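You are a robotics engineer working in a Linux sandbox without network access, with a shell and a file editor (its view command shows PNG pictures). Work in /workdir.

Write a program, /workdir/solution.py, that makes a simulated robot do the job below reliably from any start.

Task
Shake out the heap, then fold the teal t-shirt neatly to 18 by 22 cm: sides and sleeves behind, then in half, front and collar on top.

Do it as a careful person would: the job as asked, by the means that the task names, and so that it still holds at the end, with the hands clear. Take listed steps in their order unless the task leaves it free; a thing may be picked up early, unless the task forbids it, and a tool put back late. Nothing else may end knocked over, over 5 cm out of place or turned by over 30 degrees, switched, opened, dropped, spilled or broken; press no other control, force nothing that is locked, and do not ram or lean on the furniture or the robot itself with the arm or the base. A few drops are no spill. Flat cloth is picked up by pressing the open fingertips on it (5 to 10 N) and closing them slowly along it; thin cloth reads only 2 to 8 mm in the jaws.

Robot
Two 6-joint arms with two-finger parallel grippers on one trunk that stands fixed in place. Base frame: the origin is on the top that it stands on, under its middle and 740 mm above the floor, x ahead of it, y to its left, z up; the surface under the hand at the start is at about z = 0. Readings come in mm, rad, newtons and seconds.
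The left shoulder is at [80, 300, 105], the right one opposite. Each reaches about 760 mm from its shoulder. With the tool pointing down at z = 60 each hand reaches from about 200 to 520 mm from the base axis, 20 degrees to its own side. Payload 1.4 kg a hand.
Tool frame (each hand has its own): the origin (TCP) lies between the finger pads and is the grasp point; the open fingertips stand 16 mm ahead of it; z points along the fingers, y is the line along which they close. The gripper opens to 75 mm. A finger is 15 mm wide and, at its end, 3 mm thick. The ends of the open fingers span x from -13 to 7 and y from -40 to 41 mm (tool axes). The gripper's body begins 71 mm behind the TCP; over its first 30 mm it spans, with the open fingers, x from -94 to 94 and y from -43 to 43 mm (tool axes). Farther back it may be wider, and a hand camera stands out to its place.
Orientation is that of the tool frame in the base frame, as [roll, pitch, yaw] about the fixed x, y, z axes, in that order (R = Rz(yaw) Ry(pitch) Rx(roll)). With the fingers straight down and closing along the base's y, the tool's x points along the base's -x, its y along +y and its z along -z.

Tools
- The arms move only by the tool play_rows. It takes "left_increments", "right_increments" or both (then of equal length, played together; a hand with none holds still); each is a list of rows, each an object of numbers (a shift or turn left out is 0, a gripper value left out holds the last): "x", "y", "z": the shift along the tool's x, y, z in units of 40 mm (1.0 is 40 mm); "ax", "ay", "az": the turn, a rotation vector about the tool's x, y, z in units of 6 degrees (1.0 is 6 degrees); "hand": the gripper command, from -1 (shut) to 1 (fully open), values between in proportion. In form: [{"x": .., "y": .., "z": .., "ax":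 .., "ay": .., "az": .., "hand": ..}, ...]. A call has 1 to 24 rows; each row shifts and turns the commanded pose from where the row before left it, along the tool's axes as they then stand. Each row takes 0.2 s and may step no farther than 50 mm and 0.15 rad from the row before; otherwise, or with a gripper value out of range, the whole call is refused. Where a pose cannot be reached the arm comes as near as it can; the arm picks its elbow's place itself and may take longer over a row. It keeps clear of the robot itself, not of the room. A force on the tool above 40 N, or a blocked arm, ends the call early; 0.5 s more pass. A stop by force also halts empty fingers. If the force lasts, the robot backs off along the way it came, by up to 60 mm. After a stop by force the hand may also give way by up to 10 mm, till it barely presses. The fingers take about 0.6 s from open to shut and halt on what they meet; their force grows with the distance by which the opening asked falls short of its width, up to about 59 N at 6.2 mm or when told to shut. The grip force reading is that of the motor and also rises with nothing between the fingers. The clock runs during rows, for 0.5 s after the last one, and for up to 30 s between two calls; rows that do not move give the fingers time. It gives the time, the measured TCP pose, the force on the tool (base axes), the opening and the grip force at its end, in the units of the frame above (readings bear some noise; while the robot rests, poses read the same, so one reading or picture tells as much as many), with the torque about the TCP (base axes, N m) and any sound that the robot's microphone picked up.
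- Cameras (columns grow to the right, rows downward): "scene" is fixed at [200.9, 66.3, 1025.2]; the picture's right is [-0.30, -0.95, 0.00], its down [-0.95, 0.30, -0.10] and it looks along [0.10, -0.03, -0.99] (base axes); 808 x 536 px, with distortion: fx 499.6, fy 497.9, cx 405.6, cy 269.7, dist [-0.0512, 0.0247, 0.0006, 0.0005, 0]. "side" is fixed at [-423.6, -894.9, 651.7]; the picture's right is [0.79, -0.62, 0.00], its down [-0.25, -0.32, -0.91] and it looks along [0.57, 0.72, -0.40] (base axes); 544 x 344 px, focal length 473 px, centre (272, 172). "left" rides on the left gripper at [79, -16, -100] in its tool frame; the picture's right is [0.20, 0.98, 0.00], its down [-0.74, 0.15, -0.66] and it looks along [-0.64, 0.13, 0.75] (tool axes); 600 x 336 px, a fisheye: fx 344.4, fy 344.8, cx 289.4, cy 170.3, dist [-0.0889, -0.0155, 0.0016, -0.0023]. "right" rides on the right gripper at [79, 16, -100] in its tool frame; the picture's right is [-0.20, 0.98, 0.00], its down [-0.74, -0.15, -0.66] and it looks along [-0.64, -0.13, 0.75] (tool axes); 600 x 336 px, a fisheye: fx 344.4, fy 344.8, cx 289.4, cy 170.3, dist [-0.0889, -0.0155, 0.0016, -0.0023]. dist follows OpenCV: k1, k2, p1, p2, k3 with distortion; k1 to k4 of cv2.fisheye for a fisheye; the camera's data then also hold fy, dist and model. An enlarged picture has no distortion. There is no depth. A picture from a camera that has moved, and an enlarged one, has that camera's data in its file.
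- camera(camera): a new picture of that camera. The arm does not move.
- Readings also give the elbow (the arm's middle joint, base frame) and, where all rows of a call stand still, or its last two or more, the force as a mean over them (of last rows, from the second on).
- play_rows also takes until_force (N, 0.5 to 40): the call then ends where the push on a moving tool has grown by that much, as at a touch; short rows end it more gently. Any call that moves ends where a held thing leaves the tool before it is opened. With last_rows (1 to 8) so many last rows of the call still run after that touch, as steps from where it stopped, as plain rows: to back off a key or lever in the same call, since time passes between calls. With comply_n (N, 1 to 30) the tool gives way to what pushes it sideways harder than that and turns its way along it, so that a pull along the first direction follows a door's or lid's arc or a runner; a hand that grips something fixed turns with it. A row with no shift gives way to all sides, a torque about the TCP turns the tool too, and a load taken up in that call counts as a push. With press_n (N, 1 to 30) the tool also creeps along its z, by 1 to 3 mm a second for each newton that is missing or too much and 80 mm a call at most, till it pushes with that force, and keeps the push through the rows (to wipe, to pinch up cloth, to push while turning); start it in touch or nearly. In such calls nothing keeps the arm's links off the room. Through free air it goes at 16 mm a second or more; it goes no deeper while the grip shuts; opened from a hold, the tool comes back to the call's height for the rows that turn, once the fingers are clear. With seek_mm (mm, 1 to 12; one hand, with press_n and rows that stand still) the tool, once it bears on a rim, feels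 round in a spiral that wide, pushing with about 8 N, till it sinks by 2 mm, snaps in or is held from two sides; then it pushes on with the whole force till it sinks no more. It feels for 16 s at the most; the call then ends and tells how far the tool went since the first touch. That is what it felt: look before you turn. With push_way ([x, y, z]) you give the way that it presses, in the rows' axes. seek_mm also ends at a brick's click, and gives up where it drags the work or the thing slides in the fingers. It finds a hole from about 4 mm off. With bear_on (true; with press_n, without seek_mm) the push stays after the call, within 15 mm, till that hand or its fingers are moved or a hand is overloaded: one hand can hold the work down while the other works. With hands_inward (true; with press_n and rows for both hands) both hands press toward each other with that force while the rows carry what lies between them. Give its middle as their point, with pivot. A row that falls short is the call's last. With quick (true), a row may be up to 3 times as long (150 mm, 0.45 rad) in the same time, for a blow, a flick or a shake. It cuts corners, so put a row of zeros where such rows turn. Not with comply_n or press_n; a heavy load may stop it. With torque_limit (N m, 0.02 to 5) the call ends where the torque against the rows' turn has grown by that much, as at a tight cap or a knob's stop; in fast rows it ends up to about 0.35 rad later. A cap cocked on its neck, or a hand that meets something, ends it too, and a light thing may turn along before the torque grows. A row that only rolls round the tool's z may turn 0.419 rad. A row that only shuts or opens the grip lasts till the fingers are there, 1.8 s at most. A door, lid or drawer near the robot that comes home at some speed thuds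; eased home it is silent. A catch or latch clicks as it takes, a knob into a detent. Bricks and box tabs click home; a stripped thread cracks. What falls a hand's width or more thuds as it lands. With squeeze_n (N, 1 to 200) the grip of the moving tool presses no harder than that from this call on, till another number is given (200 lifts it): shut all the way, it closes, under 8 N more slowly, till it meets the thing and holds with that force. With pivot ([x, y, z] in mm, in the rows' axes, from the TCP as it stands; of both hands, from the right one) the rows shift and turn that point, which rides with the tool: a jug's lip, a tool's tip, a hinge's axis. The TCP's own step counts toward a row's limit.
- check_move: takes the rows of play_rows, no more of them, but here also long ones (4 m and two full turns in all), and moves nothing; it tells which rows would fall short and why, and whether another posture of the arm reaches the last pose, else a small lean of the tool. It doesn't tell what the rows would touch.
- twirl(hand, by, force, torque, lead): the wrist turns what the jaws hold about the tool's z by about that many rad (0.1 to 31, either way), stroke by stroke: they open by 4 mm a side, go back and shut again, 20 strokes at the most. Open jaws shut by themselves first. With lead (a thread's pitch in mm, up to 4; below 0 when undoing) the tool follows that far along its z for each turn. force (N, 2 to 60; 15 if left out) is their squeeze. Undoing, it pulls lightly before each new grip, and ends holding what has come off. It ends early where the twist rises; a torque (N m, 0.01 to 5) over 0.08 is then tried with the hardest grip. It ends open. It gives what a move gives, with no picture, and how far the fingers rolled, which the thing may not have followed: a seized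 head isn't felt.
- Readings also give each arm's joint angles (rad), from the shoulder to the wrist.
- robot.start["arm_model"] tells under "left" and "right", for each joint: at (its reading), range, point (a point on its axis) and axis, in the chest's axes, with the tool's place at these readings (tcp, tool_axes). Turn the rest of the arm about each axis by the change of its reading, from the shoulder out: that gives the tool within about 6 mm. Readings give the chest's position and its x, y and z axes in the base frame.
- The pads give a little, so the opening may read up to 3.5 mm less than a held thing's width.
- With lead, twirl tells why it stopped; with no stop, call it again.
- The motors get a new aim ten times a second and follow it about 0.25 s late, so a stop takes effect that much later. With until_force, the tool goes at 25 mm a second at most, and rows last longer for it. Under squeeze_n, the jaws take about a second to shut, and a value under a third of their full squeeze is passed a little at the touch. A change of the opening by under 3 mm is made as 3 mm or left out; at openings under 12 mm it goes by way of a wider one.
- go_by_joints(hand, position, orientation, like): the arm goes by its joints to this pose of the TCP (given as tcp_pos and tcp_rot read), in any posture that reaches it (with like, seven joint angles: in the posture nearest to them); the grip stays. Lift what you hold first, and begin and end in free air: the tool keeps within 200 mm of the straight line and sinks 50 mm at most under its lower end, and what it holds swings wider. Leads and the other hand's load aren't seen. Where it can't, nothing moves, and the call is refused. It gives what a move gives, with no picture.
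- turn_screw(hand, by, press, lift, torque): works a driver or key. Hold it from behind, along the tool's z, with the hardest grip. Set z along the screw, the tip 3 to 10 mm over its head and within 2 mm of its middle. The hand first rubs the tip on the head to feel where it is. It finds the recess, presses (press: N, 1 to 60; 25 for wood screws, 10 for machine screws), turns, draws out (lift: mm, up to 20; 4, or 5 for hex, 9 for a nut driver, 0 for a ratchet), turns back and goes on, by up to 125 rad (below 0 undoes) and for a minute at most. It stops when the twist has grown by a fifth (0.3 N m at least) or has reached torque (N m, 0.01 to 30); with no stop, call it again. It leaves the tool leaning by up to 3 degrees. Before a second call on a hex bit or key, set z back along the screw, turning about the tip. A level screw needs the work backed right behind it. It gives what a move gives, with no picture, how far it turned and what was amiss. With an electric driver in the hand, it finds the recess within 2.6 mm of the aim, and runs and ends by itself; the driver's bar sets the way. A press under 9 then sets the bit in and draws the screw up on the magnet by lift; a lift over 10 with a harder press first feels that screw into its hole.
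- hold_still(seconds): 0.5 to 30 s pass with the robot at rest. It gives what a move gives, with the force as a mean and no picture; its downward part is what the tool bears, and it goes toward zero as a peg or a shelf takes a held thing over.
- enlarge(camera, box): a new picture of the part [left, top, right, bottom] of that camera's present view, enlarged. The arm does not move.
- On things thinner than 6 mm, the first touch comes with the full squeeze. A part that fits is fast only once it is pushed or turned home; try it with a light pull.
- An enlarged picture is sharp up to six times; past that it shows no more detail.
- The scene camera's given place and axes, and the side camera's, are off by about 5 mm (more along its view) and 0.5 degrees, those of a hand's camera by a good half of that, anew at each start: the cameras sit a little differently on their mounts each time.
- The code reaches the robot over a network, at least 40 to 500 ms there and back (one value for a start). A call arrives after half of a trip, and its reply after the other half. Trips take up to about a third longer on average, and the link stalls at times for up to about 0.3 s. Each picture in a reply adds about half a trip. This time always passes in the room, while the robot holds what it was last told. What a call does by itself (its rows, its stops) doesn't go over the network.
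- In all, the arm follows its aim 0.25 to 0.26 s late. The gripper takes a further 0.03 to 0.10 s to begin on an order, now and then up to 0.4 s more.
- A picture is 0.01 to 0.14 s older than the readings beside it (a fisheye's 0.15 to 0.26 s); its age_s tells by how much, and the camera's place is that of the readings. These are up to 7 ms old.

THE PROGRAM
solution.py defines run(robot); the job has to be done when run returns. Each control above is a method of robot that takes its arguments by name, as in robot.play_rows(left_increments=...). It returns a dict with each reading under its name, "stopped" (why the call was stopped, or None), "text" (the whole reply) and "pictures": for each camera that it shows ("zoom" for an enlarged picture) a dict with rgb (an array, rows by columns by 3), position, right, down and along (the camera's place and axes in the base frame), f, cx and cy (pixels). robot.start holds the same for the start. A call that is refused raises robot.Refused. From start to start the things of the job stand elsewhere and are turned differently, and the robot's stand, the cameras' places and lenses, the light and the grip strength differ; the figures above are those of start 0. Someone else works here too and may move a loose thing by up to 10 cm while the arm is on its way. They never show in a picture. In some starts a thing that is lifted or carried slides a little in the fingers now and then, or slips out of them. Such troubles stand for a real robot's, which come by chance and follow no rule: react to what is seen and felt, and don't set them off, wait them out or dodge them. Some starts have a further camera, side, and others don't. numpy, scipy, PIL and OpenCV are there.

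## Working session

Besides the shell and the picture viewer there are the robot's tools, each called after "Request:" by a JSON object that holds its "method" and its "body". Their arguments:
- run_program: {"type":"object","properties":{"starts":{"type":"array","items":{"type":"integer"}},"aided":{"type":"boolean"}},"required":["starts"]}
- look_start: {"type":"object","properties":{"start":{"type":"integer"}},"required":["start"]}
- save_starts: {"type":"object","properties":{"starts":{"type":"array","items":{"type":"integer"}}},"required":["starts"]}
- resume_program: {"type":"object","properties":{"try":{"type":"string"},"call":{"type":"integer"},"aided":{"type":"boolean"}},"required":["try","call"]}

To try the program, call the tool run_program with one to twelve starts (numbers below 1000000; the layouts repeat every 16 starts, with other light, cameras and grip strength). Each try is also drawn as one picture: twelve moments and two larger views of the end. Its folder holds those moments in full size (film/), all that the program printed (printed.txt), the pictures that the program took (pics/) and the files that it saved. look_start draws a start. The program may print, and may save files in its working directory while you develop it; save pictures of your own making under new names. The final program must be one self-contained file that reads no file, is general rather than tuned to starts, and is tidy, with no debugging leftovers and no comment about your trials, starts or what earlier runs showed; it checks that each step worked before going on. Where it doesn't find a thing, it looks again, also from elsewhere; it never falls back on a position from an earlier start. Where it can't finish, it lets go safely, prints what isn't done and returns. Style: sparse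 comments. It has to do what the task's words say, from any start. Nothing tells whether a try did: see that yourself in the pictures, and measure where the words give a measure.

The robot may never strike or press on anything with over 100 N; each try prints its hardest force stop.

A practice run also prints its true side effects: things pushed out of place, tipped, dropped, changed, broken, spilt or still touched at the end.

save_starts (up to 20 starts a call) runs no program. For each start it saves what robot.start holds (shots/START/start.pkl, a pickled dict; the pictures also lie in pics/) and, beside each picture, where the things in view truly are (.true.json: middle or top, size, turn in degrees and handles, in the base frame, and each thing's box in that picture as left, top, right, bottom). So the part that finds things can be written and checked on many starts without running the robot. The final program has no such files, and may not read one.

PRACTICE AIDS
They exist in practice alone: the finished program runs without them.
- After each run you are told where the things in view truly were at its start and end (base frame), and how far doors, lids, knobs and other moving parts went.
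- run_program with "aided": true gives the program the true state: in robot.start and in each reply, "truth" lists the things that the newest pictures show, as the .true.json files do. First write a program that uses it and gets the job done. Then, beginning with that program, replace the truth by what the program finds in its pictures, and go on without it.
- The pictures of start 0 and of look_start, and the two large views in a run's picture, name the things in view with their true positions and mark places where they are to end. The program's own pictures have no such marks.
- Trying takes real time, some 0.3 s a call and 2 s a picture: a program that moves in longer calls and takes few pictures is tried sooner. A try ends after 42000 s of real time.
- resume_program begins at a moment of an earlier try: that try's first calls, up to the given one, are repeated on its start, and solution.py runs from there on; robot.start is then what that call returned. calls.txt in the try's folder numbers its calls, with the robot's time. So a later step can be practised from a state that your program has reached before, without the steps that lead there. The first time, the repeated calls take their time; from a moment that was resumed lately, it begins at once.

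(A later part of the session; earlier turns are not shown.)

View /workdir/dev/o.png

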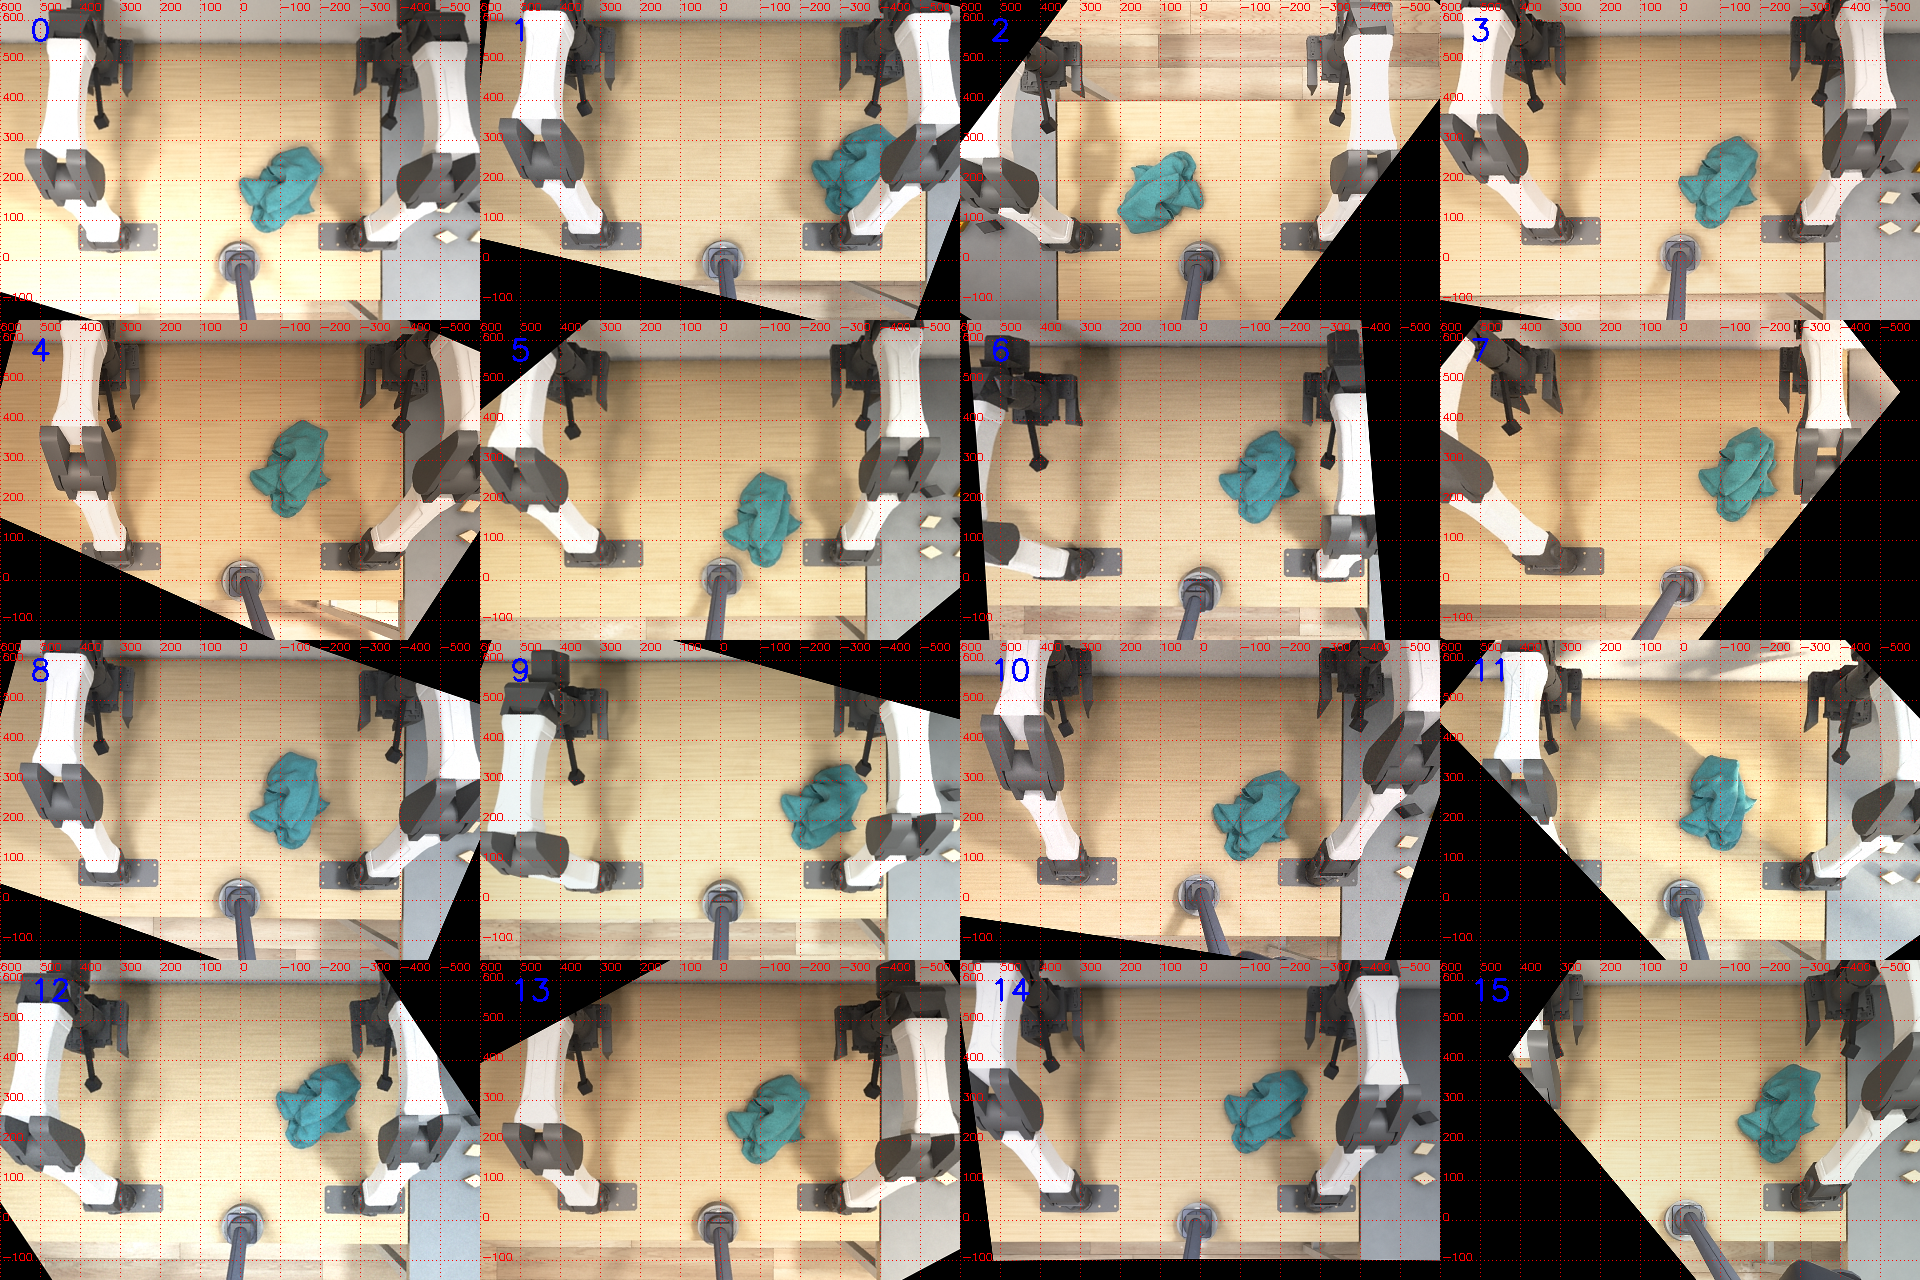

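```bash
cd /workdir; cat > solution.py <<'EOF'
import os, sys, time, numpy as np
def run(robot):
    print(os.getcwd(), os.listdir('.'), sys.version, os.path.exists('/workdir/dev/geo.py'), __name__)
    print([k for k in dir(robot) if not k.startswith('_')])
    print(robot.start.get('truth'))
    t=time.time()
    r=robot.enlarge(camera='scene', box=[400,230,600,380]); print(r['text'], time.time()-t)
    print({k:v for k,v in r['pictures']['zoom'].items() if k!='rgb'}, r['pictures']['zoom']['rgb'].shape)
    for i in range(3):
        t=time.time()
        r=robot.play_rows(right_increments=[{'z':-0.5}]*2); print(r['text'], list(r['pictures']), time.time()-t)
    for i in range(3):
        t=time.time()
        r=robot.play_rows(right_increments=[{}]*2); print(r['right_tcp_pos'],r['right_tcp_rot'],r['clock'], time.time()-t)
    for i in range(3):
        t=time.time()
        r=robot.play_rows(right_increments=[{'z':0.5}]*2); print(r['right_tcp_pos'],r['right_tcp_rot'],r['clock'], time.time()-t)
    t=time.time()
    r=robot.check_move(right_increments=[{'y':5,'x':3},{'z':-10},{'z':-5}]); print(r, time.time()-t)
    r=robot.camera(camera='scene'); print(r['text'], r.keys())
EOF
```

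```text
(no output)
```

Request:
{"method": "run_program", "body": {"starts": [0], "aided": true}}

```text
start 0: the program ran to its end; ended at 12 s after 12 calls; force stops 0; side effects: none; picture: runs/003_start0/film.png
truly, at the start (base frame, mm): teal t-shirt middle [184.0, -113.0, 32.0], its own corners (two of the hem, then the upper outer ends) [[152.0, -132.0, 2.0], [178.0, -78.0, 1.0], [181.0, -18.0, 1.0], [213.0, -169.0, 1.0]], the middle of its top edge [205.0, -95.0, 61.0], 19% lying open; black diamond middle [210.0, -517.0, 17.0], turned -106.0 degrees; beige diamond middle [135.0, -517.0, 8.0], turned -68.0 degrees; gold diamond middle [210.0, -602.0, 13.0], turned -64.0 degrees; black diamond middle [135.0, -602.0, 17.0], turned -111.0 degrees; beige diamond middle [60.0, -517.0, 8.0], turned -94.0 degrees
truly, at the end (base frame, mm): teal t-shirt middle [184.0, -113.0, 32.0], its own corners (two of the hem, then the upper outer ends) [[152.0, -132.0, 2.0], [178.0, -78.0, 1.0], [181.0, -18.0, 1.0], [213.0, -169.0, 1.0]], the middle of its top edge [205.0, -95.0, 61.0], 19% lying open; black diamond middle [210.0, -517.0, 17.0], turned -106.0 degrees; beige diamond middle [135.0, -517.0, 8.0], turned -68.0 degrees; gold diamond middle [210.0, -602.0, 13.0], turned -64.0 degrees; beige diamond middle [60.0, -517.0, 8.0], turned -94.0 degrees; black diamond middle [135.0, -602.0, 17.0], turned -111.0 degrees
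p_rot: [3.133, -0.029, -3.141]
right_force: [-1.8, 0.3, -0.8]
right_torque: [0.0, 0.01, 0.03]
right_opening: 75.0
right_finger_force: 0.1
right_joint angles: [0.009, 0.466, 0.0, 1.173, 1.532, 1.562, 0.009]
right_elbow: [198.2, -299.1, 341.0]
right hand out of reach, approached as far as the arm can: row 1 (row 1: joint 4 at its end (1 is at the shoulder); short by 19.0 mm and 0.0 rad)
right joints allow a turn about the tool's z of: [2.094, -2.094]
chest position: [-0.1, -0.1, 105.0]
chest axes: [[1.0, 0.0, 0.0], [0.0, 1.0, 0.0], [0.0, 0.0, 1.0]] [] 2.269735336303711
[395.7, -294.9, 145.4] [3.133, -0.029, -3.141] 4.9 2.6018385887145996
[395.8, -295.0, 145.4] [3.133, -0.029, -3.141] 6.2 2.8235716819763184
[395.8, -295.0, 145.5] [3.133, -0.028, -3.141] 7.4 3.666334629058838
[395.8, -294.6, 103.3] [3.134, -0.042, -3.14] 8.7 2.9193241596221924
[393.3, -294.6, 65.8] [3.133, -0.035, -3.14] 9.9 2.937239170074463
[394.5, -293.9, 32.4] [3.133, -0.012, -3.138] 11.1 2.9304795265197754
{'stopped': None, 'text': 'right hand would fall short: row 2, 3 (row 2: joint 4 at its end (1 is at the shoulder); short by 261.0 mm and 0.0 rad; no clear posture reaches the last pose from here)', 'right hand would fall short': 'row 2, 3 (row 2: joint 4 at its end (1 is at the shoulder); short by 261.0 mm and 0.0 rad; no clear posture reaches the last pose from here)', 'truth': [{'name': 'teal t-shirt', 'centre': [184.0, -113.0, 32.0], 'corners': [[72.0, -59.0, 2.0], [127.0, -189.0, 18.0], [283.0, -159.0, 29.0], [202.0, -4.0, 13.0]], 'top_z': 97.0, 'own_corners': [[152.0, -132.0, 2.0], [178.0, -78.0, 1.0], [181.0, -18.0, 1.0], [213.0, -169.0, 1.0]], 'lies_open': 0.19, 'neck': [205.0, -95.0, 61.0]}, {'name': 'black diamond', 'centre': [210.0, -517.0, 17.0], 'size': [58.0, 33.0, 34.0], 'yaw': -106.0,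 'tilt': 0, 'foot_top_z': [0.0, 34.0]}, {'name': 'beige diamond', 'centre': [135.0, -517.0, 8.0], 'size': [58.0, 33.0, 16.0], 'yaw': -68.0, 'tilt': 0, 'foot_top_z': [0.0, 16.0]}, {'name': 'gold diamond', 'centre': [210.0, -602.0, 13.0], 'size': [58.0, 33.0, 25.0], 'yaw': -64.0, 'tilt': 0, 'foot_top_z': [0.0, 25.0]}, {'name': 'beige diamond', 'centre': [60.0, -517.0, 8.0], 'size': [58.0, 33.0, 16.0], 'yaw': -94.0, 'tilt': 0, 'foot_top_z': [0.0, 16.0]}, {'name': 'black diamond', 'centre': [135.0, -602.0, 17.0], 'size': [58.0, 33.0, 34.0], 'yaw': -111.0, 'tilt': 0, 'foot_top_z': [0.0, 34.0]}], 'pictures': {}} 0.9838500022888184
taken dict_keys(['stopped', 'text', 'taken', 'truth', 'pictures'])
```

```bash
cd /workdir; ls -R runs | head -60
```

```text
runs:
002_start1
003_start0

runs/002_start1:
pics

runs/002_start1/pics:
000_left.json
000_left.png
000_right.json
000_right.png
000_scene.json
000_scene.png
000_side.json
000_side.png

runs/003_start0:
calls.txt
film
film.png
pics
printed.txt
solution.py

runs/003_start0/film:
00_0s.png
01_0s.png
02_6s.png
03_6s.png
04_6s.png
05_11s.png
06_11s.png
07_12s.png
08_12s.png
09_12s.png
10_12s.png
11_12s.png

runs/003_start0/pics:
000_left.json
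000_left.png
000_right.json
000_right.png
000_scene.json
000_scene.png
000_side.json
000_side.png
001_zoom.json
001_zoom.png
014_scene.json
014_scene.png
```

```bash
cd /workdir; cut -c1-600 runs/003_start0/printed.txt | head -90; cat runs/003_start0/calls.txt
```

```text
/workdir/runs/003_start0 ['.link', 'solution.py', 'printed.txt', 'pics'] 3.13.15 (main, Aug  5 2026, 12:25:43) [GCC 15.3.0] True <run_path>
['Refused', 'start']
[{'name': 'teal t-shirt', 'centre': [184.0, -113.0, 32.0], 'corners': [[72.0, -59.0, 2.0], [127.0, -189.0, 18.0], [283.0, -159.0, 29.0], [202.0, -4.0, 13.0]], 'top_z': 97.0, 'own_corners': [[152.0, -132.0, 2.0], [178.0, -78.0, 1.0], [181.0, -18.0, 1.0], [213.0, -169.0, 1.0]], 'lies_open': 0.19, 'neck': [205.0, -95.0, 61.0]}, {'name': 'black diamond', 'centre': [210.0, -517.0, 17.0], 'size': [58.0, 33.0, 34.0], 'yaw': -106.0, 'tilt': 0, 'foot_top_z': [0.0, 34.0]}, {'name': 'beige diamond', 'centre': [135.0, -517.0, 8.0], 'size': [58.0, 33.0, 16.0], 'yaw': -68.0, 'tilt': 0, 'foot_top_z': [0.0, 1
3.55 times; it has an f, cx and cy of its own 2.06473970413208
{'position': array([ 200.9,   66.3, 1025.2]), 'right': array([-0.2996, -0.9541,  0.    ]), 'down': array([-0.9489,  0.298 , -0.1037]), 'along': array([ 0.0989, -0.0311, -0.9946]), 'f': 1772.8, 'cx': 66.0, 'cy': 142.5, 'age_s': 0.09} (539, 808, 3)
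clock: 1.6
left_tcp_pos: [398.0, 294.9, 112.8]
left_tcp_rot: [-3.133, -0.012, -3.138]
left_force: [-0.2, 0.7, 0.3]
left_torque: [-0.01, 0.04, 0.04]
left_opening: 75.0
left_finger_force: 0.0
left_joint angles: [0.009, 0.442, 0.0, 1.335, 1.377, 1.562, 0.014]
left_elbow: [193.0, 299.1, 344.2]
right_tcp_pos: [396.4, -295.0, 145.0]
right_tcp_rot: [3.133, -0.028, -3.142]
right_force: [-3.0, 0.1, -1.2]
right_torque: [0.01, -0.05, -0.01]
right_opening: 75.0
right_finger_force: 0.0
right_joint angles: [0.009, 0.466, 0.0, 1.175, 1.529, 1.562, 0.009]
right_elbow: [198.9, -298.8, 341.0]
right hand out of reach, approached as far as the arm can: row 2 (row 2: joint 4 at its end (1 is at the shoulder); short by 15.0 mm and 0.0 rad)
right joints allow a turn about the tool's z of: [2.094, -2.094]
chest position: [-0.1, -0.1, 105.0]
chest axes: [[1.0, 0.0, 0.0], [0.0, 1.0, 0.0], [0.0, 0.0, 1.0]] [] 3.2879841327667236
clock: 2.6
left_tcp_pos: [398.0, 294.9, 112.8]
left_tcp_rot: [-3.133, -0.012, -3.138]
left_force: [0.1, -0.5, -0.1]
left_torque: [-0.02, 0.0, -0.02]
left_opening: 75.0
left_finger_force: 0.2
left_joint angles: [0.009, 0.442, 0.0, 1.335, 1.377, 1.562, 0.014]
left_elbow: [193.0, 299.1, 344.2]
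right_tcp_pos: [396.9, -295.1, 145.2]
right_tcp_rot: [3.133, -0.025, 3.141]
right_force: [0.9, -0.2, 0.9]
right_torque: [0.01, -0.02, -0.03]
right_opening: 75.0
right_finger_force: 0.0
right_joint angles: [0.009, 0.464, 0.0, 1.175, 1.527, 1.562, 0.009]
right_elbow: [198.2, -299.1, 341.0]
right hand out of reach, approached as far as the arm can: row 1 (row 1: joint 4 at its end (1 is at the shoulder); short by 19.0 mm and 0.0 rad)
right joints allow a turn about the tool's z of: [2.094, -2.094]
chest position: [-0.1, -0.1, 105.0]
chest axes: [[1.0, 0.0, 0.0], [0.0, 1.0, 0.0], [0.0, 0.0, 1.0]] [] 2.138046979904175
clock: 3.7
left_tcp_pos: [398.0, 294.9, 112.8]
left_tcp_rot: [-3.133, -0.012, -3.138]
left_force: [0.7, 0.2, -0.2]
left_torque: [0.0, 0.03, -0.01]
left_opening: 75.0
left_finger_force: 0.0
left_joint angles: [0.009, 0.442, 0.0, 1.335, 1.377, 1.562, 0.014]
left_elbow: [193.0, 299.1, 344.2]
right_tcp_pos: [395.6, -294.9, 145.3]
right_tcp_rot: [3.133, -0.029, -3.141]
right_force: [-1.8, 0.3, -0.8]
right_torque: [0.0, 0.01, 0.03]
right_opening: 75.0
right_finger_force: 0.1
right_joint angles: [0.009, 0.466, 0.0, 1.173, 1.532, 1.562, 0.009]
right_elbow: [198.2, -299.1, 341.0]
right hand out of reach, approached as far as the arm can: row 1 (row 1: joint 4 at its end (1 is at the shoulder); short by 19.0 mm and 0.0 rad)
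right joints allow a turn about the tool's z of: [2.094, -2.094]
chest position: [-0.1, -0.1, 105.0]
chest axes: [[1.0, 0.0, 0.0], [0.0, 1.0, 0.0], [0.0, 0.0, 1.0]] [] 2.269735336303711
[395.7, -294.9, 145.4] [3.133, -0.029, -3.141] 4.9 2.6018385887145996
[395.8, -295.0, 145.4] [3.133, -0.029, -3.141] 6.2 2.8235716819763184
[395.8, -295.0, 145.5] [3.133, -0.028, -3.141] 7.4 3.666334629058838
[395.8, -294.6, 103.3] [3.134, -0.042, -3.14] 8.7 2.9193241596221924
[393.3, -294.6, 65.8] [3.133, -0.035, -3.14] 9.9 2.937239170074463
[394.5, -293.9, 32.4] [3.133, -0.012, -3.138] 11.1 2.9304795265197754
{'stopped': None, 'text': 'right hand would fall short: row 2, 3 (row 2: joint 4 at its end (1 is at the shoulder); short by 261.0 mm and 0.0 rad; no clear posture reaches the last pose from here)', 'right hand would fall short': 'row 2, 3 (row 2: joint 4 at its end (1 is at the shoulder); short by 261.0 mm and 0.0 rad; no clear posture reaches the last pose from here)', 'truth': [{'name': 'teal t-shirt', 'centre': [184.0, -113.0, 32.0], 'corners': [[72.0, -59.0, 2.0], [127.0, -189.0, 18.0], [283.0, -159.0, 29.0], [202.0, -4.0, 13.0]], 'top_z': 97.0, 'own_corners': [[152.0, -132.0, 2.0], [178.
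taken dict_keys(['stopped', 'text', 'taken', 'truth', 'pictures'])
1 0.2 s enlarge
2 1.6 s play_rows
3 2.6 s play_rows
4 3.7 s play_rows
5 4.9 s play_rows
6 6.2 s play_rows
7 7.4 s play_rows
8 8.7 s play_rows
9 9.9 s play_rows
10 11.1 s play_rows
11 11.4 s check_move
12 11.8 s camera
```

View /workdir/runs/003_start0/pics/001_zoom.png

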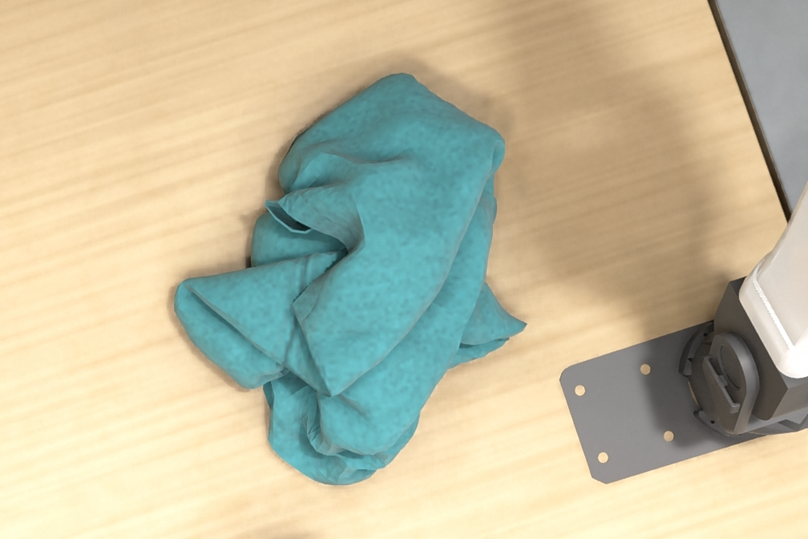

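View /workdir/runs/003_start0/film.png

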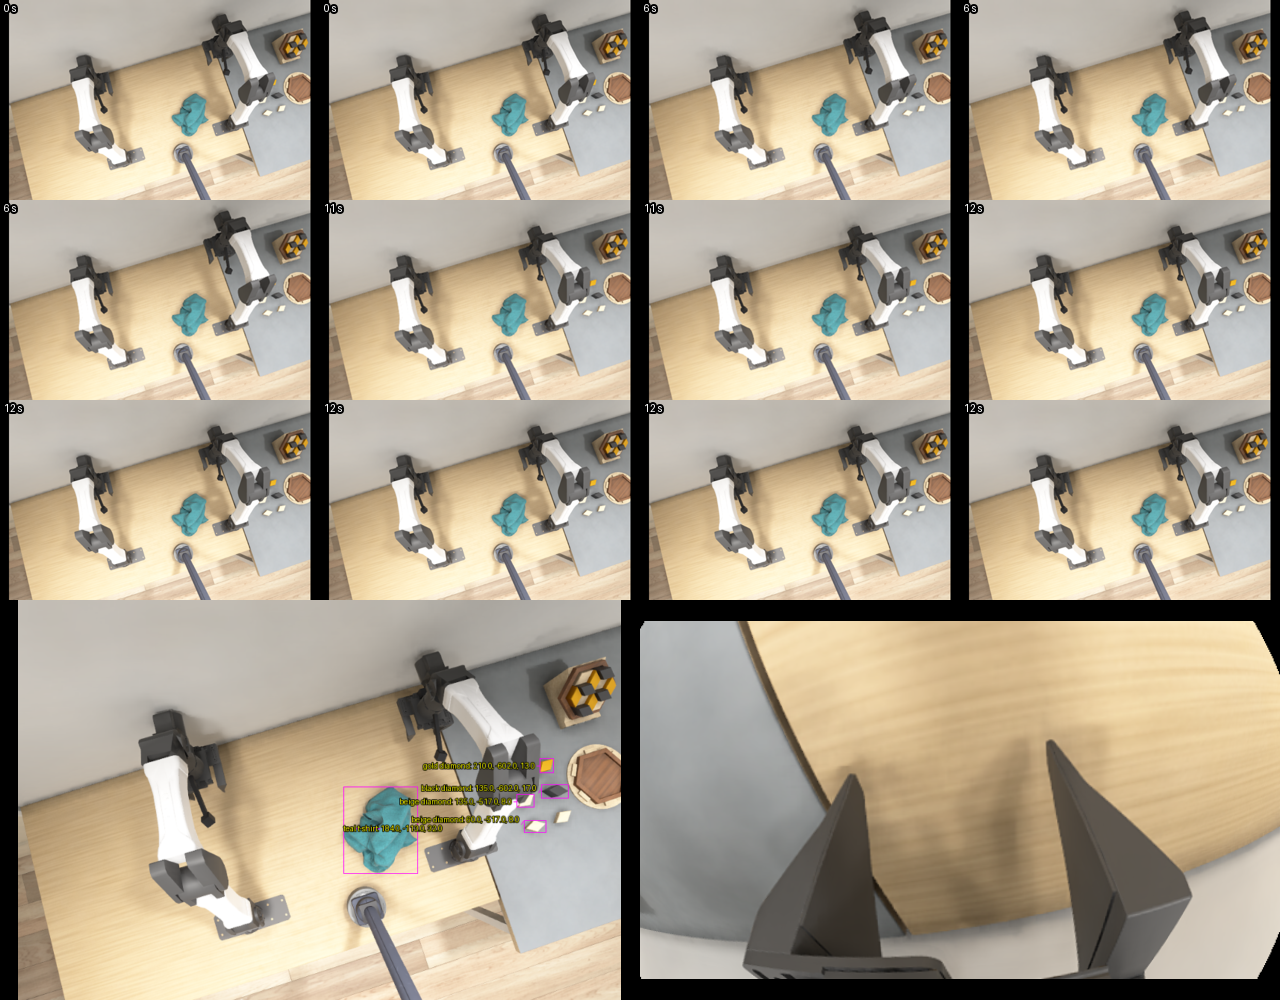

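```bash
cd /workdir; cat > dev/lib0.py <<'EOF'
import numpy as np, cv2, time
from scipy.spatial.transform import Rotation as Rot, Slerp
SIDES=('left','right')
SGN={'left':1.0,'right':-1.0}
L1,L2,L3,BEND=264.0,252.3,74.0,0.2403
TOOL=np.array([44.0,0.0,166.3])
def base(side): return np.array([60.0,300.0*SGN[side],105.0])
def unit(v):
    v=np.asarray(v,float); return v/max(np.linalg.norm(v),1e-9)
def ik(side,p,R):
    """returns (margin, q, points)"""
    W=np.asarray(p,float)-R@TOOL; b=base(side); d=W-b
    q1=np.arctan2(d[1],d[0]); u=np.array([np.cos(q1),np.sin(q1),0]); n=np.array([-u[1],u[0],0]); a=R[:,2]
    q5=np.arcsin(np.clip(a@n,-1,1)); pitch=np.arctan2(a@u,a[2])%(2*np.pi)
    if pitch>1.6*np.pi: pitch-=2*np.pi
    l=u*np.sin(pitch)+np.array([0,0,np.cos(pitch)])
    J=W-L3*l; r=(J-b)@u-20; h=J[2]-b[2]; D=np.hypot(r,h)
    c=np.clip((D*D-L1*L1-L2*L2)/(2*L1*L2),-1,1); e=np.arccos(c)
    q2=np.arctan2(r,h)-np.arctan2(L2*np.sin(e),L1+L2*np.cos(e)); q3=e+BEND; q4=pitch-q2-q3
    x0=np.cross(n,l); y0=np.cross(a,x0)
    q6=np.arctan2(R[:,0]@y0,R[:,0]@x0)
    E=b+20*u+L1*(u*np.sin(q2)+np.array([0,0,np.cos(q2)]))
    m=min((L1+L2-D)/150,q2+1.536,2.059-q2,3.054-q3,1.536-abs(q4),1.536-abs(q5),2.059-abs(q6),2.5-abs(q1))
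    return m,np.array([q1,q2,q3,q4,q5,q6]),dict(E=E,J=J,W=W,x0=x0,l=l)
def orient(az,tilt,roll=0.0):
    """fingers lean by tilt from straight down toward azimuth az; roll about the fingers"""
    return (Rot.from_euler('z',az)*Rot.from_euler('y',np.pi-tilt)*Rot.from_euler('z',roll)).as_matrix()
def azimuth(side,p):
    d=np.asarray(p)[:2]-base(side)[:2]; return np.arctan2(d[1],d[0])
def auto(side,p,roll=0.0,tmin=0.0,wall=545,az=None):
    a=azimuth(side,p) if az is None else az
    best=None
    for t in np.arange(tmin,2.3,0.03):
        R=orient(a,t,roll); m,q,pt=ik(side,p,R)
        front=(pt['W']-pt['x0']*65)[0]+25
        m=min(m,(wall-front)/200+0.1)
        if m>0.1: return R
        if best is None or m>best[0]: best=(m,R)
    print('unreachable',side,np.round(p),best[0])
    return best[1]
class Bot:
    def __init__(s,robot):
        s.r=robot; s.last=robot.start; s.cmd={}; s.grip={}
        if 'left_tcp_pos' not in s.last: s.last=robot.hold_still(seconds=0.5)
        for k in SIDES:
            s.sync(k); s.grip[k]=1.0 if s.last[k+'_opening']>30 else -1.0
        s.truth=robot.start.get('truth'); s.t0=time.time()
    def pos(s,k): return np.array(s.last[k+'_tcp_pos'])
    def rot(s,k): return Rot.from_euler('xyz',s.last[k+'_tcp_rot']).as_matrix()
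    def sync(s,k): s.cmd[k]=(s.pos(k),s.rot(k))
    def play(s,paths,**kw):
        """paths: side -> list of (p,R,grip or None)"""
        n=max(len(v) for v in paths.values())
        for i in range(0,n,24):
            args={}
            for k,path in paths.items():
                rows=[]; p,R=s.cmd[k]
                for j in range(i,min(i+24,n)):
                    p2,R2,g=path[min(j,len(path)-1)]
                    d=R.T@(p2-p)/40; w=Rot.from_matrix(R.T@R2).as_rotvec()/np.radians(6)
                    row=dict(zip(('x','y','z','ax','ay','az'),map(float,np.round(np.r_[d,w],5))))
                    if g is not None: row['hand']=float(g); s.grip[k]=g
                    rows.append(row); p,R=p2,R2
                s.cmd[k]=(np.array(p,float),R); args[k+'_increments']=rows
            s.last=r=s.r.play_rows(**args,**kw)
            odd=[l for l in r['text'].split('\n') if not l.startswith(('left_','right_','chest','clock')) and 'joints allow' not in l]
            if odd: print('   !',r['clock'],odd)
            for k in paths:
                if r['stopped'] or 'press_n' in kw or any(l.startswith(k+' hand out') for l in odd): s.sync(k)
            if r['stopped']: return r
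        return r
    def line(s,k,p,R=None,g=None,start=None,n=None,step=40.0,turn=0.13):
        p0,R0=start[:2] if start else s.cmd[k]; p=np.asarray(p,float)
        if R is None: R=R0
        w=Rot.from_matrix(R0.T@R).as_rotvec()
        if n is None: n=max(1,int(np.ceil(max(np.linalg.norm(p-p0)/step,np.linalg.norm(w)/turn))))
        return [(p0+(p-p0)*t,R0@Rot.from_rotvec(w*t).as_matrix(),g) for t in np.arange(1,n+1)/n]
    def route(s,way,step=40.0,turn=0.13):
        """way: list of {side:(p,R[,g])}; synchronised straight segments"""
        sides={k for w in way for k in w}; out={k:[] for k in sides}; cur={k:s.cmd[k] for k in sides}
        for w in way:
            st=w.get('step',step) if False else step
            n=max(len(s.line(k,v[0],v[1],start=cur[k],step=st,turn=turn)) for k,v in w.items())
            for k in sides:
                v=w.get(k,cur[k][:2])
                out[k]+=s.line(k,v[0],v[1],v[2] if len(v)>2 else None,start=cur[k],n=n); cur[k]=out[k][-1][:2]
        return out
    def go(s,*way,step=40.0,**kw): return s.play(s.route(way,step),**kw)
    def hand(s,sides,g,n=3,**kw):
        return s.play({k:[(*s.cmd[k],g)]*n for k in sides},**kw)
    def say(s,tag=''):
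        r=s.last
        print(f"[{r['clock']:.1f}|{time.time()-s.t0:.0f}] {tag}",' | '.join(f"{k[0]} {np.round(s.pos(k))} e{np.round(s.pos(k)-s.cmd[k][0])} F{np.round(r[k+'_force'])} o{r[k+'_opening']} f{r[k+'_finger_force']}" for k in SIDES),flush=True)
    def pic(s,cam='scene',box=None):
        r=s.r.camera(camera=cam) if box is None else s.r.enlarge(camera=cam,box=[int(v) for v in box])
        for t in r.get('truth') or []:
            if 'shirt' in t['name']: s.truth=t; print('   truth',t['own_corners'],'neck',t['neck'],'open',t['lies_open'],'top',t['top_z'],{k:v for k,v in t.items() if k not in('own_corners','neck','lies_open','top_z','name','centre','corners','box')})
        return r['pictures'][cam if box is None else 'zoom']
EOF
cd dev; python3 -c "
from lib0 import *
R=Rot.from_euler('xyz',[3.133,-0.033,3.141]).as_matrix()
print(ik('right',[396.9,-295,119],R))
print(np.round(orient(0,0),2))
for z in (10,100,200,300,400,500,550,600,650,700):
  print(z,end=': ')
  for p in ([150,0],[300,0],[450,0],[300,-150],[300,-300],[300,150],[300,250],[480,-200]):
    R=auto('right',p+[z]); print(round(np.degrees(np.arccos(-R[2,2]))),end=' ')
  print()
"
cd ..; cat > solution.py <<'EOF'
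import sys; sys.path.insert(0,'/workdir/dev')
from lib0 import *
def run(robot):
    b=Bot(robot)
    t=[t for t in robot.start['truth'] if 'shirt' in t['name']][0]
    c=np.array(t['centre']); k='right' if c[1]<0 else 'left'; o='left' if k=='right' else 'right'; sg=SGN[k]
    p=np.array([c[0]+20,c[1],140]); R=auto(k,p)
    b.go({k:(p,R,1.0)}); b.say('above')
    p[2]=30
    b.go({k:(p.copy(),R)},step=20); b.say('down')
    b.hand([k],-1.0,5); b.say('shut')
    way=[]
    for z in (120,200,300,400,500,580):
        q=np.array([280,sg*100,z]) if z>150 else np.array([p[0],p[1],z]); way.append({k:(q,auto(k,q))})
    b.go(*way); b.say('up')
    b.pic('scene'); b.pic('side')
    q,R=b.cmd[k]
    path=[]
    for i in range(3):
        path+=[(q+[0,0,-90],R,None),(q,R,None)]
    b.play({k:path},quick=True); b.say('shaken')
    b.pic('side'); robot.hold_still(seconds=1); b.pic('side')
    way=[]
    for y,z in ((-100,560),(-120,480),(-40,380),(60,280),(160,180),(260,100),(330,60)):
        q=np.array([280,sg*y,z]); way.append({k:(q,auto(k,q))})
    b.go(*way); b.say('laid')
    b.pic('scene'); b.pic('side')
EOF
```

```text
(np.float64(0.10886742224697166), array([0.00916665, 0.4592524 , 1.28812229, 1.42713258, 0.00891424,
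       0.00975438]), {'E': array([ 197.01966011, -298.7439529 ,  341.64541358]), 'J': array([ 448.79702956, -296.43593202,  357.71150436]), 'W': array([ 446.36189006, -296.45825473,  283.7515855 ]), 'x0': array([-0.99941637, -0.00916156,  0.03290867]), 'l': array([-3.29072905e-02, -3.01658222e-04, -9.99458363e-01])})
[[-1.  0.  0.]
 [ 0.  1.  0.]
 [-0.  0. -1.]]
10: 0 0 10 <string>:9: RuntimeWarning: invalid value encountered in arccos
Traceback (most recent call last):
  File "<string>", line 9, in <module>
    R=auto('right',p+[z]); print(round(np.degrees(np.arccos(-R[2,2]))),end=' ')
                                 ~~~~~^^^^^^^^^^^^^^^^^^^^^^^^^^^^^^^^
ValueError: cannot convert float NaN to integer
```

Request:
{"method": "run_program", "body": {"starts": [0,2,6,14], "aided": true}}

```text
start 0: the program ran to its end; ended at 27 s after 14 calls; force stops 0; side effects: tee is still touched; picture: runs/004_start0/film.png
truly, at the start (base frame, mm): teal t-shirt middle [184.0, -113.0, 32.0], its own corners (two of the hem, then the upper outer ends) [[152.0, -132.0, 2.0], [178.0, -78.0, 1.0], [181.0, -18.0, 1.0], [213.0, -169.0, 1.0]], the middle of its top edge [205.0, -95.0, 61.0], 19% lying open; black diamond middle [210.0, -517.0, 17.0], turned -106.0 degrees; beige diamond middle [135.0, -517.0, 8.0], turned -68.0 degrees; gold diamond middle [210.0, -602.0, 13.0], turned -64.0 degrees; black diamond middle [135.0, -602.0, 17.0], turned -111.0 degrees; beige diamond middle [60.0, -517.0, 8.0], turned -94.0 degrees
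truly, at the end (base frame, mm): teal t-shirt middle [280.0, -274.0, 25.0], its own corners (two of the hem, then the upper outer ends) [[235.0, -83.0, 3.0], [283.0, -198.0, 2.0], [357.0, -251.0, 23.0], [343.0, -202.0, 16.0]], the middle of its top edge [315.0, -331.0, 83.0], 24% lying open; black diamond middle [210.0, -517.0, 17.0], turned -106.0 degrees; beige diamond middle [135.0, -517.0, 8.0], turned -68.0 degrees; gold diamond middle [210.0, -602.0, 13.0], turned -64.0 degrees; black diamond middle [135.0, -602.0, 17.0], turned -111.0 degrees
[2.4|4] above l [398. 295. 113.] e[ 0. -0.  0.] F[0. 1. 0.] o75.0 f0.0 | r [ 204. -113.  136.] e[-0.  0. -4.] F[2. 1. 1.] o75.0 f0.0
[4.4|31] down l [398. 295. 113.] e[ 0. -0.  0.] F[ 0. -0. -0.] o75.0 f0.2 | r [ 203. -111.   38.] e[-1.  2.  8.] F[1. 1. 4.] o75.0 f0.0
[7.7|127] shut l [398. 295. 113.] e[ 0. -0.  0.] F[ 0.  1. -0.] o75.0 f0.1 | r [ 204. -111.   37.] e[0. 2. 7.] F[-0.  0.  5.] o11.4 f59.0
[12.3|252] up l [398. 295. 113.] e[ 0. -0.  0.] F[1. 0. 1.] o75.0 f0.2 | r [281. -97. 570.] e[  1.   3. -10.] F[ 1. -0.  2.] o11.0 f58.6
   truth [[314.0, -40.0, 309.0], [344.0, -55.0, 422.0], [252.0, -1.0, 565.0], [317.0, -12.0, 471.0]] neck [256.0, -105.0, 603.0] open 0.1 top 636.0 {}
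   truth [[315.0, -38.0, 309.0], [344.0, -55.0, 422.0], [252.0, -1.0, 566.0], [318.0, -12.0, 471.0]] neck [256.0, -105.0, 603.0] open 0.1 top 636.0 {}
[15.9|343] shaken l [398. 295. 113.] e[ 0. -0.  0.] F[ 0. -0. -1.] o75.0 f0.1 | r [280. -98. 578.] e[ 0.  2. -2.] F[-0. -0. -3.] o11.0 f59.3
   truth [[298.0, -59.0, 311.0], [331.0, -61.0, 424.0], [234.0, -26.0, 549.0], [310.0, -20.0, 472.0]] neck [254.0, -105.0, 608.0] open 0.09 top 641.0 {}
   truth [[314.0, -42.0, 313.0], [338.0, -59.0, 425.0], [235.0, -24.0, 550.0], [319.0, -17.0, 473.0]] neck [254.0, -105.0, 608.0] open 0.09 top 641.0 {}
[26.0|740] laid l [398. 295. 113.] e[ 0. -0.  0.] F[ 1. -0.  0.] o75.0 f0.2 | r [ 280. -330.   64.] e[0. 0. 4.] F[0. 1. 0.] o10.6 f58.4
   truth [[235.0, -83.0, 3.0], [283.0, -198.0, 2.0], [357.0, -251.0, 24.0], [343.0, -202.0, 16.0]] neck [315.0, -331.0, 83.0] open 0.24 top 91.0 {}
   truth [[235.0, -83.0, 3.0], [283.0, -198.0, 2.0], [357.0, -251.0, 23.0], [343.0, -202.0, 16.0]] neck [315.0, -331.0, 83.0] open 0.24 top 91.0 {}

start 2: the program ran to its end; ended at 23 s after 14 calls; force stops 0; side effects: tee is still touched; picture: runs/004_start2/film.png
truly, at the start (base frame, mm): teal t-shirt middle [167.0, 102.0, 32.0], its own corners (two of the hem, then the upper outer ends) [[201.0, 117.0, 2.0], [168.0, 66.0, 1.0], [158.0, 7.0, 1.0], [144.0, 161.0, 1.0]], the middle of its top edge [144.0, 86.0, 61.0], 19% lying open; beige diamond middle [240.0, 517.0, 8.0], turned 86.0 degrees; beige diamond middle [165.0, 517.0, 8.0], turned 112.0 degrees; beige diamond middle [240.0, 602.0, 8.0], turned 110.0 degrees; black diamond middle [90.0, 517.0, 17.0], turned 74.0 degrees; black diamond middle [165.0, 602.0, 17.0], turned 69.0 degrees; gold diamond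 middle [90.0, 602.0, 13.0], turned 116.0 degrees
truly, at the end (base frame, mm): teal t-shirt middle [279.0, 314.0, 36.0], its own corners (two of the hem, then the upper outer ends) [[283.0, 337.0, 17.0], [321.0, 288.0, 2.0], [352.0, 246.0, 7.0], [252.0, 257.0, 1.0]], the middle of its top edge [294.0, 304.0, 30.0], 20% lying open; beige diamond middle [240.0, 517.0, 8.0], turned 86.0 degrees; beige diamond middle [165.0, 517.0, 8.0], turned 112.0 degrees; black diamond middle [90.0, 517.0, 17.0], turned 74.0 degrees; beige diamond middle [240.0, 602.0, 8.0], turned 110.0 degrees; black diamond middle [165.0, 602.0, 17.0], turned 69.0 degrees; gold diamond middle [90.0, 602.0, 13.0], turned 116.0 degrees
[2.2|4] above l [186. 103. 136.] e[-1.  1. -4.] F[-1.  2. -2.] o75.0 f0.1 | r [ 398. -295.  133.] e[-0.  0.  0.] F[ 1. -0. -1.] o75.0 f0.1
[4.0|33] down l [186.  99.  37.] e[-1. -3.  7.] F[-1.  0.  3.] o75.0 f0.0 | r [ 398. -295.  133.] e[0. 0. 0.] F[-1.  0.  0.] o75.0 f0.0
[7.0|124] shut l [182.  98.  37.] e[-4. -4.  7.] F[-0. -2.  7.] o13.1 f54.7 | r [ 398. -295.  133.] e[0. 0. 0.] F[ 1. -0. -0.] o75.0 f0.1
[11.6|267] up l [281.  98. 572.] e[ 1. -2. -8.] F[-0.  0.  1.] o12.5 f50.5 | r [ 398. -295.  133.] e[0. 0. 0.] F[-1.  0. -1.] o75.0 f0.0
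   truth [[311.0, 66.0, 565.0], [349.0, 66.0, 563.0], [332.0, 5.0, 570.0], [319.0, 87.0, 417.0]] neck [282.0, 53.0, 576.0] open 0.1 top 642.0 {}
   truth [[311.0, 66.0, 565.0], [349.0, 66.0, 563.0], [332.0, 5.0, 570.0], [326.0, 87.0, 419.0]] neck [281.0, 53.0, 576.0] open 0.1 top 642.0 {}
[14.4|354] shaken l [274.  98. 579.] e[-6. -2. -1.] F[ 0.  1. -4.] o12.3 f50.7 | r [ 398. -295.  133.] e[0. 0. 0.] F[-0.  1.  0.] o75.0 f0.1
   truth [[305.0, 65.0, 573.0], [341.0, 67.0, 570.0], [313.0, 2.0, 570.0], [307.0, 100.0, 425.0]] neck [276.0, 44.0, 579.0] open 0.1 top 644.0 {}
   truth [[305.0, 65.0, 573.0], [342.0, 66.0, 570.0], [313.0, 1.0, 570.0], [304.0, 100.0, 424.0]] neck [276.0, 44.0, 579.0] open 0.1 top 644.0 {}
[23.1|734] laid l [281. 332.  63.] e[1. 2. 3.] F[1. 0. 1.] o11.4 f44.6 | r [ 398. -295.  133.] e[0. 0. 0.] F[-1. -0. -1.] o75.0 f0.1
   truth [[283.0, 337.0, 17.0], [321.0, 288.0, 2.0], [352.0, 246.0, 7.0], [252.0, 257.0, 1.0]] neck [294.0, 304.0, 30.0] open 0.2 top 94.0 {}
   truth [[283.0, 337.0, 17.0], [321.0, 288.0, 2.0], [352.0, 246.0, 7.0], [252.0, 257.0, 1.0]] neck [294.0, 304.0, 30.0] open 0.2 top 94.0 {}

start 6: the program ran to its end; ended at 23 s after 14 calls; force stops 0; side effects: tee is still touched; picture: runs/004_start6/film.png
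truly, at the start (base frame, mm): teal t-shirt middle [278.0, -152.0, 32.0], its own corners (two of the hem, then the upper outer ends) [[251.0, -178.0, 2.0], [265.0, -119.0, 1.0], [254.0, -59.0, 1.0], [320.0, -200.0, 1.0]], the middle of its top edge [295.0, -129.0, 61.0], 19% lying open; black diamond middle [260.0, -567.0, 17.0], turned -106.0 degrees; beige diamond middle [185.0, -567.0, 8.0], turned -68.0 degrees; gold diamond middle [260.0, -652.0, 13.0], turned -64.0 degrees
truly, at the end (base frame, mm): teal t-shirt middle [276.0, -264.0, 27.0], its own corners (two of the hem, then the upper outer ends) [[209.0, -178.0, 2.0], [275.0, -145.0, 11.0], [278.0, -194.0, 37.0], [405.0, -193.0, 6.0]], the middle of its top edge [288.0, -326.0, 41.0], 25% lying open; black diamond middle [260.0, -567.0, 17.0], turned -106.0 degrees; beige diamond middle [185.0, -567.0, 8.0], turned -68.0 degrees; beige diamond middle [110.0, -567.0, 8.0], turned -94.0 degrees; gold diamond middle [260.0, -652.0, 13.0], turned -64.0 degrees; black diamond middle [185.0, -652.0, 17.0], turned -111.0 degrees
[1.6|3] above l [396. 295. 113.] e[ 0. -0.  0.] F[ 1. -1. -0.] o75.2 f0.0 | r [ 302. -152.  140.] e[ 4. -0.  0.] F[3. 1. 2.] o75.2 f0.1
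[3.5|29] down l [396. 295. 113.] e[ 0. -0.  0.] F[ 0. -0. -0.] o75.2 f0.0 | r [ 301. -151.   38.] e[3. 1. 8.] F[-0. -1.  4.] o75.2 f0.1
[6.5|115] shut l [396. 295. 113.] e[ 0. -0.  0.] F[1. 1. 1.] o75.2 f0.0 | r [ 302. -151.   36.] e[4. 1. 6.] F[-0. -1.  4.] o9.6 f53.8
[11.0|230] up l [396. 295. 113.] e[ 0. -0.  0.] F[ 0. -0.  1.] o75.2 f0.1 | r [284. -98. 568.] e[  4.   2. -12.] F[ 2. -1. -1.] o9.2 f53.8
   truth [[280.0, -82.0, 284.0], [338.0, -47.0, 362.0], [292.0, -16.0, 445.0], [355.0, -42.0, 457.0]] neck [297.0, -82.0, 567.0] open 0.09 top 613.0 {}
   truth [[263.0, -97.0, 286.0], [328.0, -51.0, 359.0], [289.0, -18.0, 444.0], [352.0, -44.0, 454.0]] neck [297.0, -82.0, 567.0] open 0.09 top 613.0 {}
[13.9|291] shaken l [396. 295. 113.] e[0. 0. 0.] F[ 1. -1.  0.] o75.2 f0.1 | r [ 288. -102.  573.] e[ 8. -2. -7.] F[-0. -0. -6.] o9.2 f54.0
   truth [[250.0, -107.0, 292.0], [328.0, -57.0, 361.0], [289.0, -26.0, 446.0], [354.0, -44.0, 458.0]] neck [302.0, -86.0, 571.0] open 0.09 top 617.0 {}
   truth [[264.0, -100.0, 290.0], [336.0, -55.0, 362.0], [292.0, -26.0, 446.0], [355.0, -44.0, 459.0]] neck [302.0, -86.0, 572.0] open 0.09 top 617.0 {}
[22.9|613] laid l [396. 295. 113.] e[ 0. -0.  0.] F[-1. -0. -0.] o75.2 f0.0 | r [ 283. -329.   63.] e[3. 1. 3.] F[0. 0. 1.] o8.8 f53.9
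   truth [[209.0, -178.0, 2.0], [275.0, -145.0, 11.0], [278.0, -194.0, 37.0], [405.0, -193.0, 6.0]] neck [288.0, -326.0, 41.0] open 0.25 top 82.0 {}
   truth [[209.0, -178.0, 2.0], [275.0, -145.0, 11.0], [278.0, -194.0, 37.0], [405.0, -193.0, 6.0]] neck [288.0, -326.0, 41.0] open 0.25 top 82.0 {}

start 14: the program ran to its end; ended at 25 s after 14 calls; force stops 0; side effects: tee is still touched; picture: runs/004_start14/film.png
truly, at the start (base frame, mm): teal t-shirt middle [281.0, -176.0, 32.0], its own corners (two of the hem, then the upper outer ends) [[247.0, -191.0, 2.0], [280.0, -140.0, 1.0], [290.0, -81.0, 1.0], [304.0, -235.0, 1.0]], the middle of its top edge [304.0, -160.0, 61.0], 19% lying open; black diamond middle [260.0, -567.0, 17.0], turned -106.0 degrees; beige diamond middle [185.0, -567.0, 8.0], turned -68.0 degrees; gold diamond middle [260.0, -652.0, 13.0], turned -64.0 degrees; beige diamond middle [110.0, -567.0, 8.0], turned -94.0 degrees; black diamond middle [185.0, -652.0, 17.0], turned -111.0 degrees
truly, at the end (base frame, mm): teal t-shirt middle [271.0, -272.0, 27.0], its own corners (two of the hem, then the upper outer ends) [[247.0, -98.0, 12.0], [271.0, -204.0, 11.0], [316.0, -242.0, 33.0], [309.0, -185.0, 24.0]], the middle of its top edge [298.0, -329.0, 75.0], 22% lying open; black diamond middle [260.0, -567.0, 17.0], turned -106.0 degrees; beige diamond middle [185.0, -567.0, 8.0], turned -68.0 degrees; beige diamond middle [110.0, -567.0, 8.0], turned -94.0 degrees; gold diamond middle [260.0, -652.0, 13.0], turned -64.0 degrees; black diamond middle [185.0, -652.0, 17.0], turned -111.0 degrees; beige diamond middle [110.0, -652.0, 8.0], turned -70.0 degrees
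[1.4|3] above l [398. 295. 116.] e[ 0. -0.  0.] F[ 0. -1.  0.] o74.9 f0.1 | r [ 304. -174.  138.] e[ 2.  2. -2.] F[3. 2. 2.] o74.9 f0.0
[3.4|31] down l [398. 295. 116.] e[ 0. -0. -0.] F[-0.  0.  1.] o74.9 f0.1 | r [ 302. -172.   38.] e[1. 4. 8.] F[0. 1. 4.] o74.9 f0.1
[6.5|135] shut l [398. 295. 116.] e[ 0. -0. -0.] F[1. 0. 0.] o74.9 f0.0 | r [ 304. -175.   36.] e[3. 1. 6.] F[2. 1. 3.] o10.9 f55.1
[11.1|255] up l [398. 295. 116.] e[ 0. -0. -0.] F[-0. -0.  0.] o74.9 f0.1 | r [ 280. -100.  569.] e[  0.  -0. -11.] F[ 1. -0.  2.] o10.2 f52.9
   truth [[253.0, -77.0, 310.0], [315.0, -52.0, 437.0], [240.0, 5.0, 572.0], [279.0, -14.0, 483.0]] neck [246.0, -97.0, 603.0] open 0.12 top 643.0 {}
   truth [[265.0, -72.0, 309.0], [318.0, -54.0, 438.0], [238.0, 4.0, 571.0], [280.0, -15.0, 483.0]] neck [246.0, -97.0, 603.0] open 0.12 top 643.0 {}
[14.2|333] shaken l [398. 295. 116.] e[ 0. -0. -0.] F[ 1. -1. -0.] o74.9 f0.1 | r [ 278. -107.  583.] e[-2. -7.  3.] F[ 1. -1. -2.] o10.6 f52.9
   truth [[242.0, -81.0, 320.0], [308.0, -66.0, 445.0], [218.0, -31.0, 557.0], [270.0, -30.0, 492.0]] neck [246.0, -102.0, 614.0] open 0.1 top 654.0 {}
   truth [[250.0, -74.0, 319.0], [311.0, -66.0, 446.0], [218.0, -33.0, 556.0], [275.0, -31.0, 491.0]] neck [246.0, -102.0, 614.0] open 0.1 top 654.0 {}
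[23.9|681] laid l [398. 295. 116.] e[ 0. -0. -0.] F[-1. -1.  0.] o74.9 f0.0 | r [ 282. -329.   65.] e[2. 1. 5.] F[1. 1. 1.] o9.6 f48.8
   truth [[247.0, -98.0, 12.0], [271.0, -204.0, 11.0], [316.0, -242.0, 33.0], [309.0, -185.0, 24.0]] neck [298.0, -329.0, 75.0] open 0.22 top 90.0 {}
   truth [[247.0, -98.0, 12.0], [271.0, -204.0, 11.0], [316.0, -242.0, 33.0], [309.0, -185.0, 24.0]] neck [298.0, -329.0, 75.0] open 0.22 top 90.0 {}
```

```bash
cd /workdir; ls runs
```

```text
002_start1
003_start0
004_start0
004_start14
004_start2
004_start6
```

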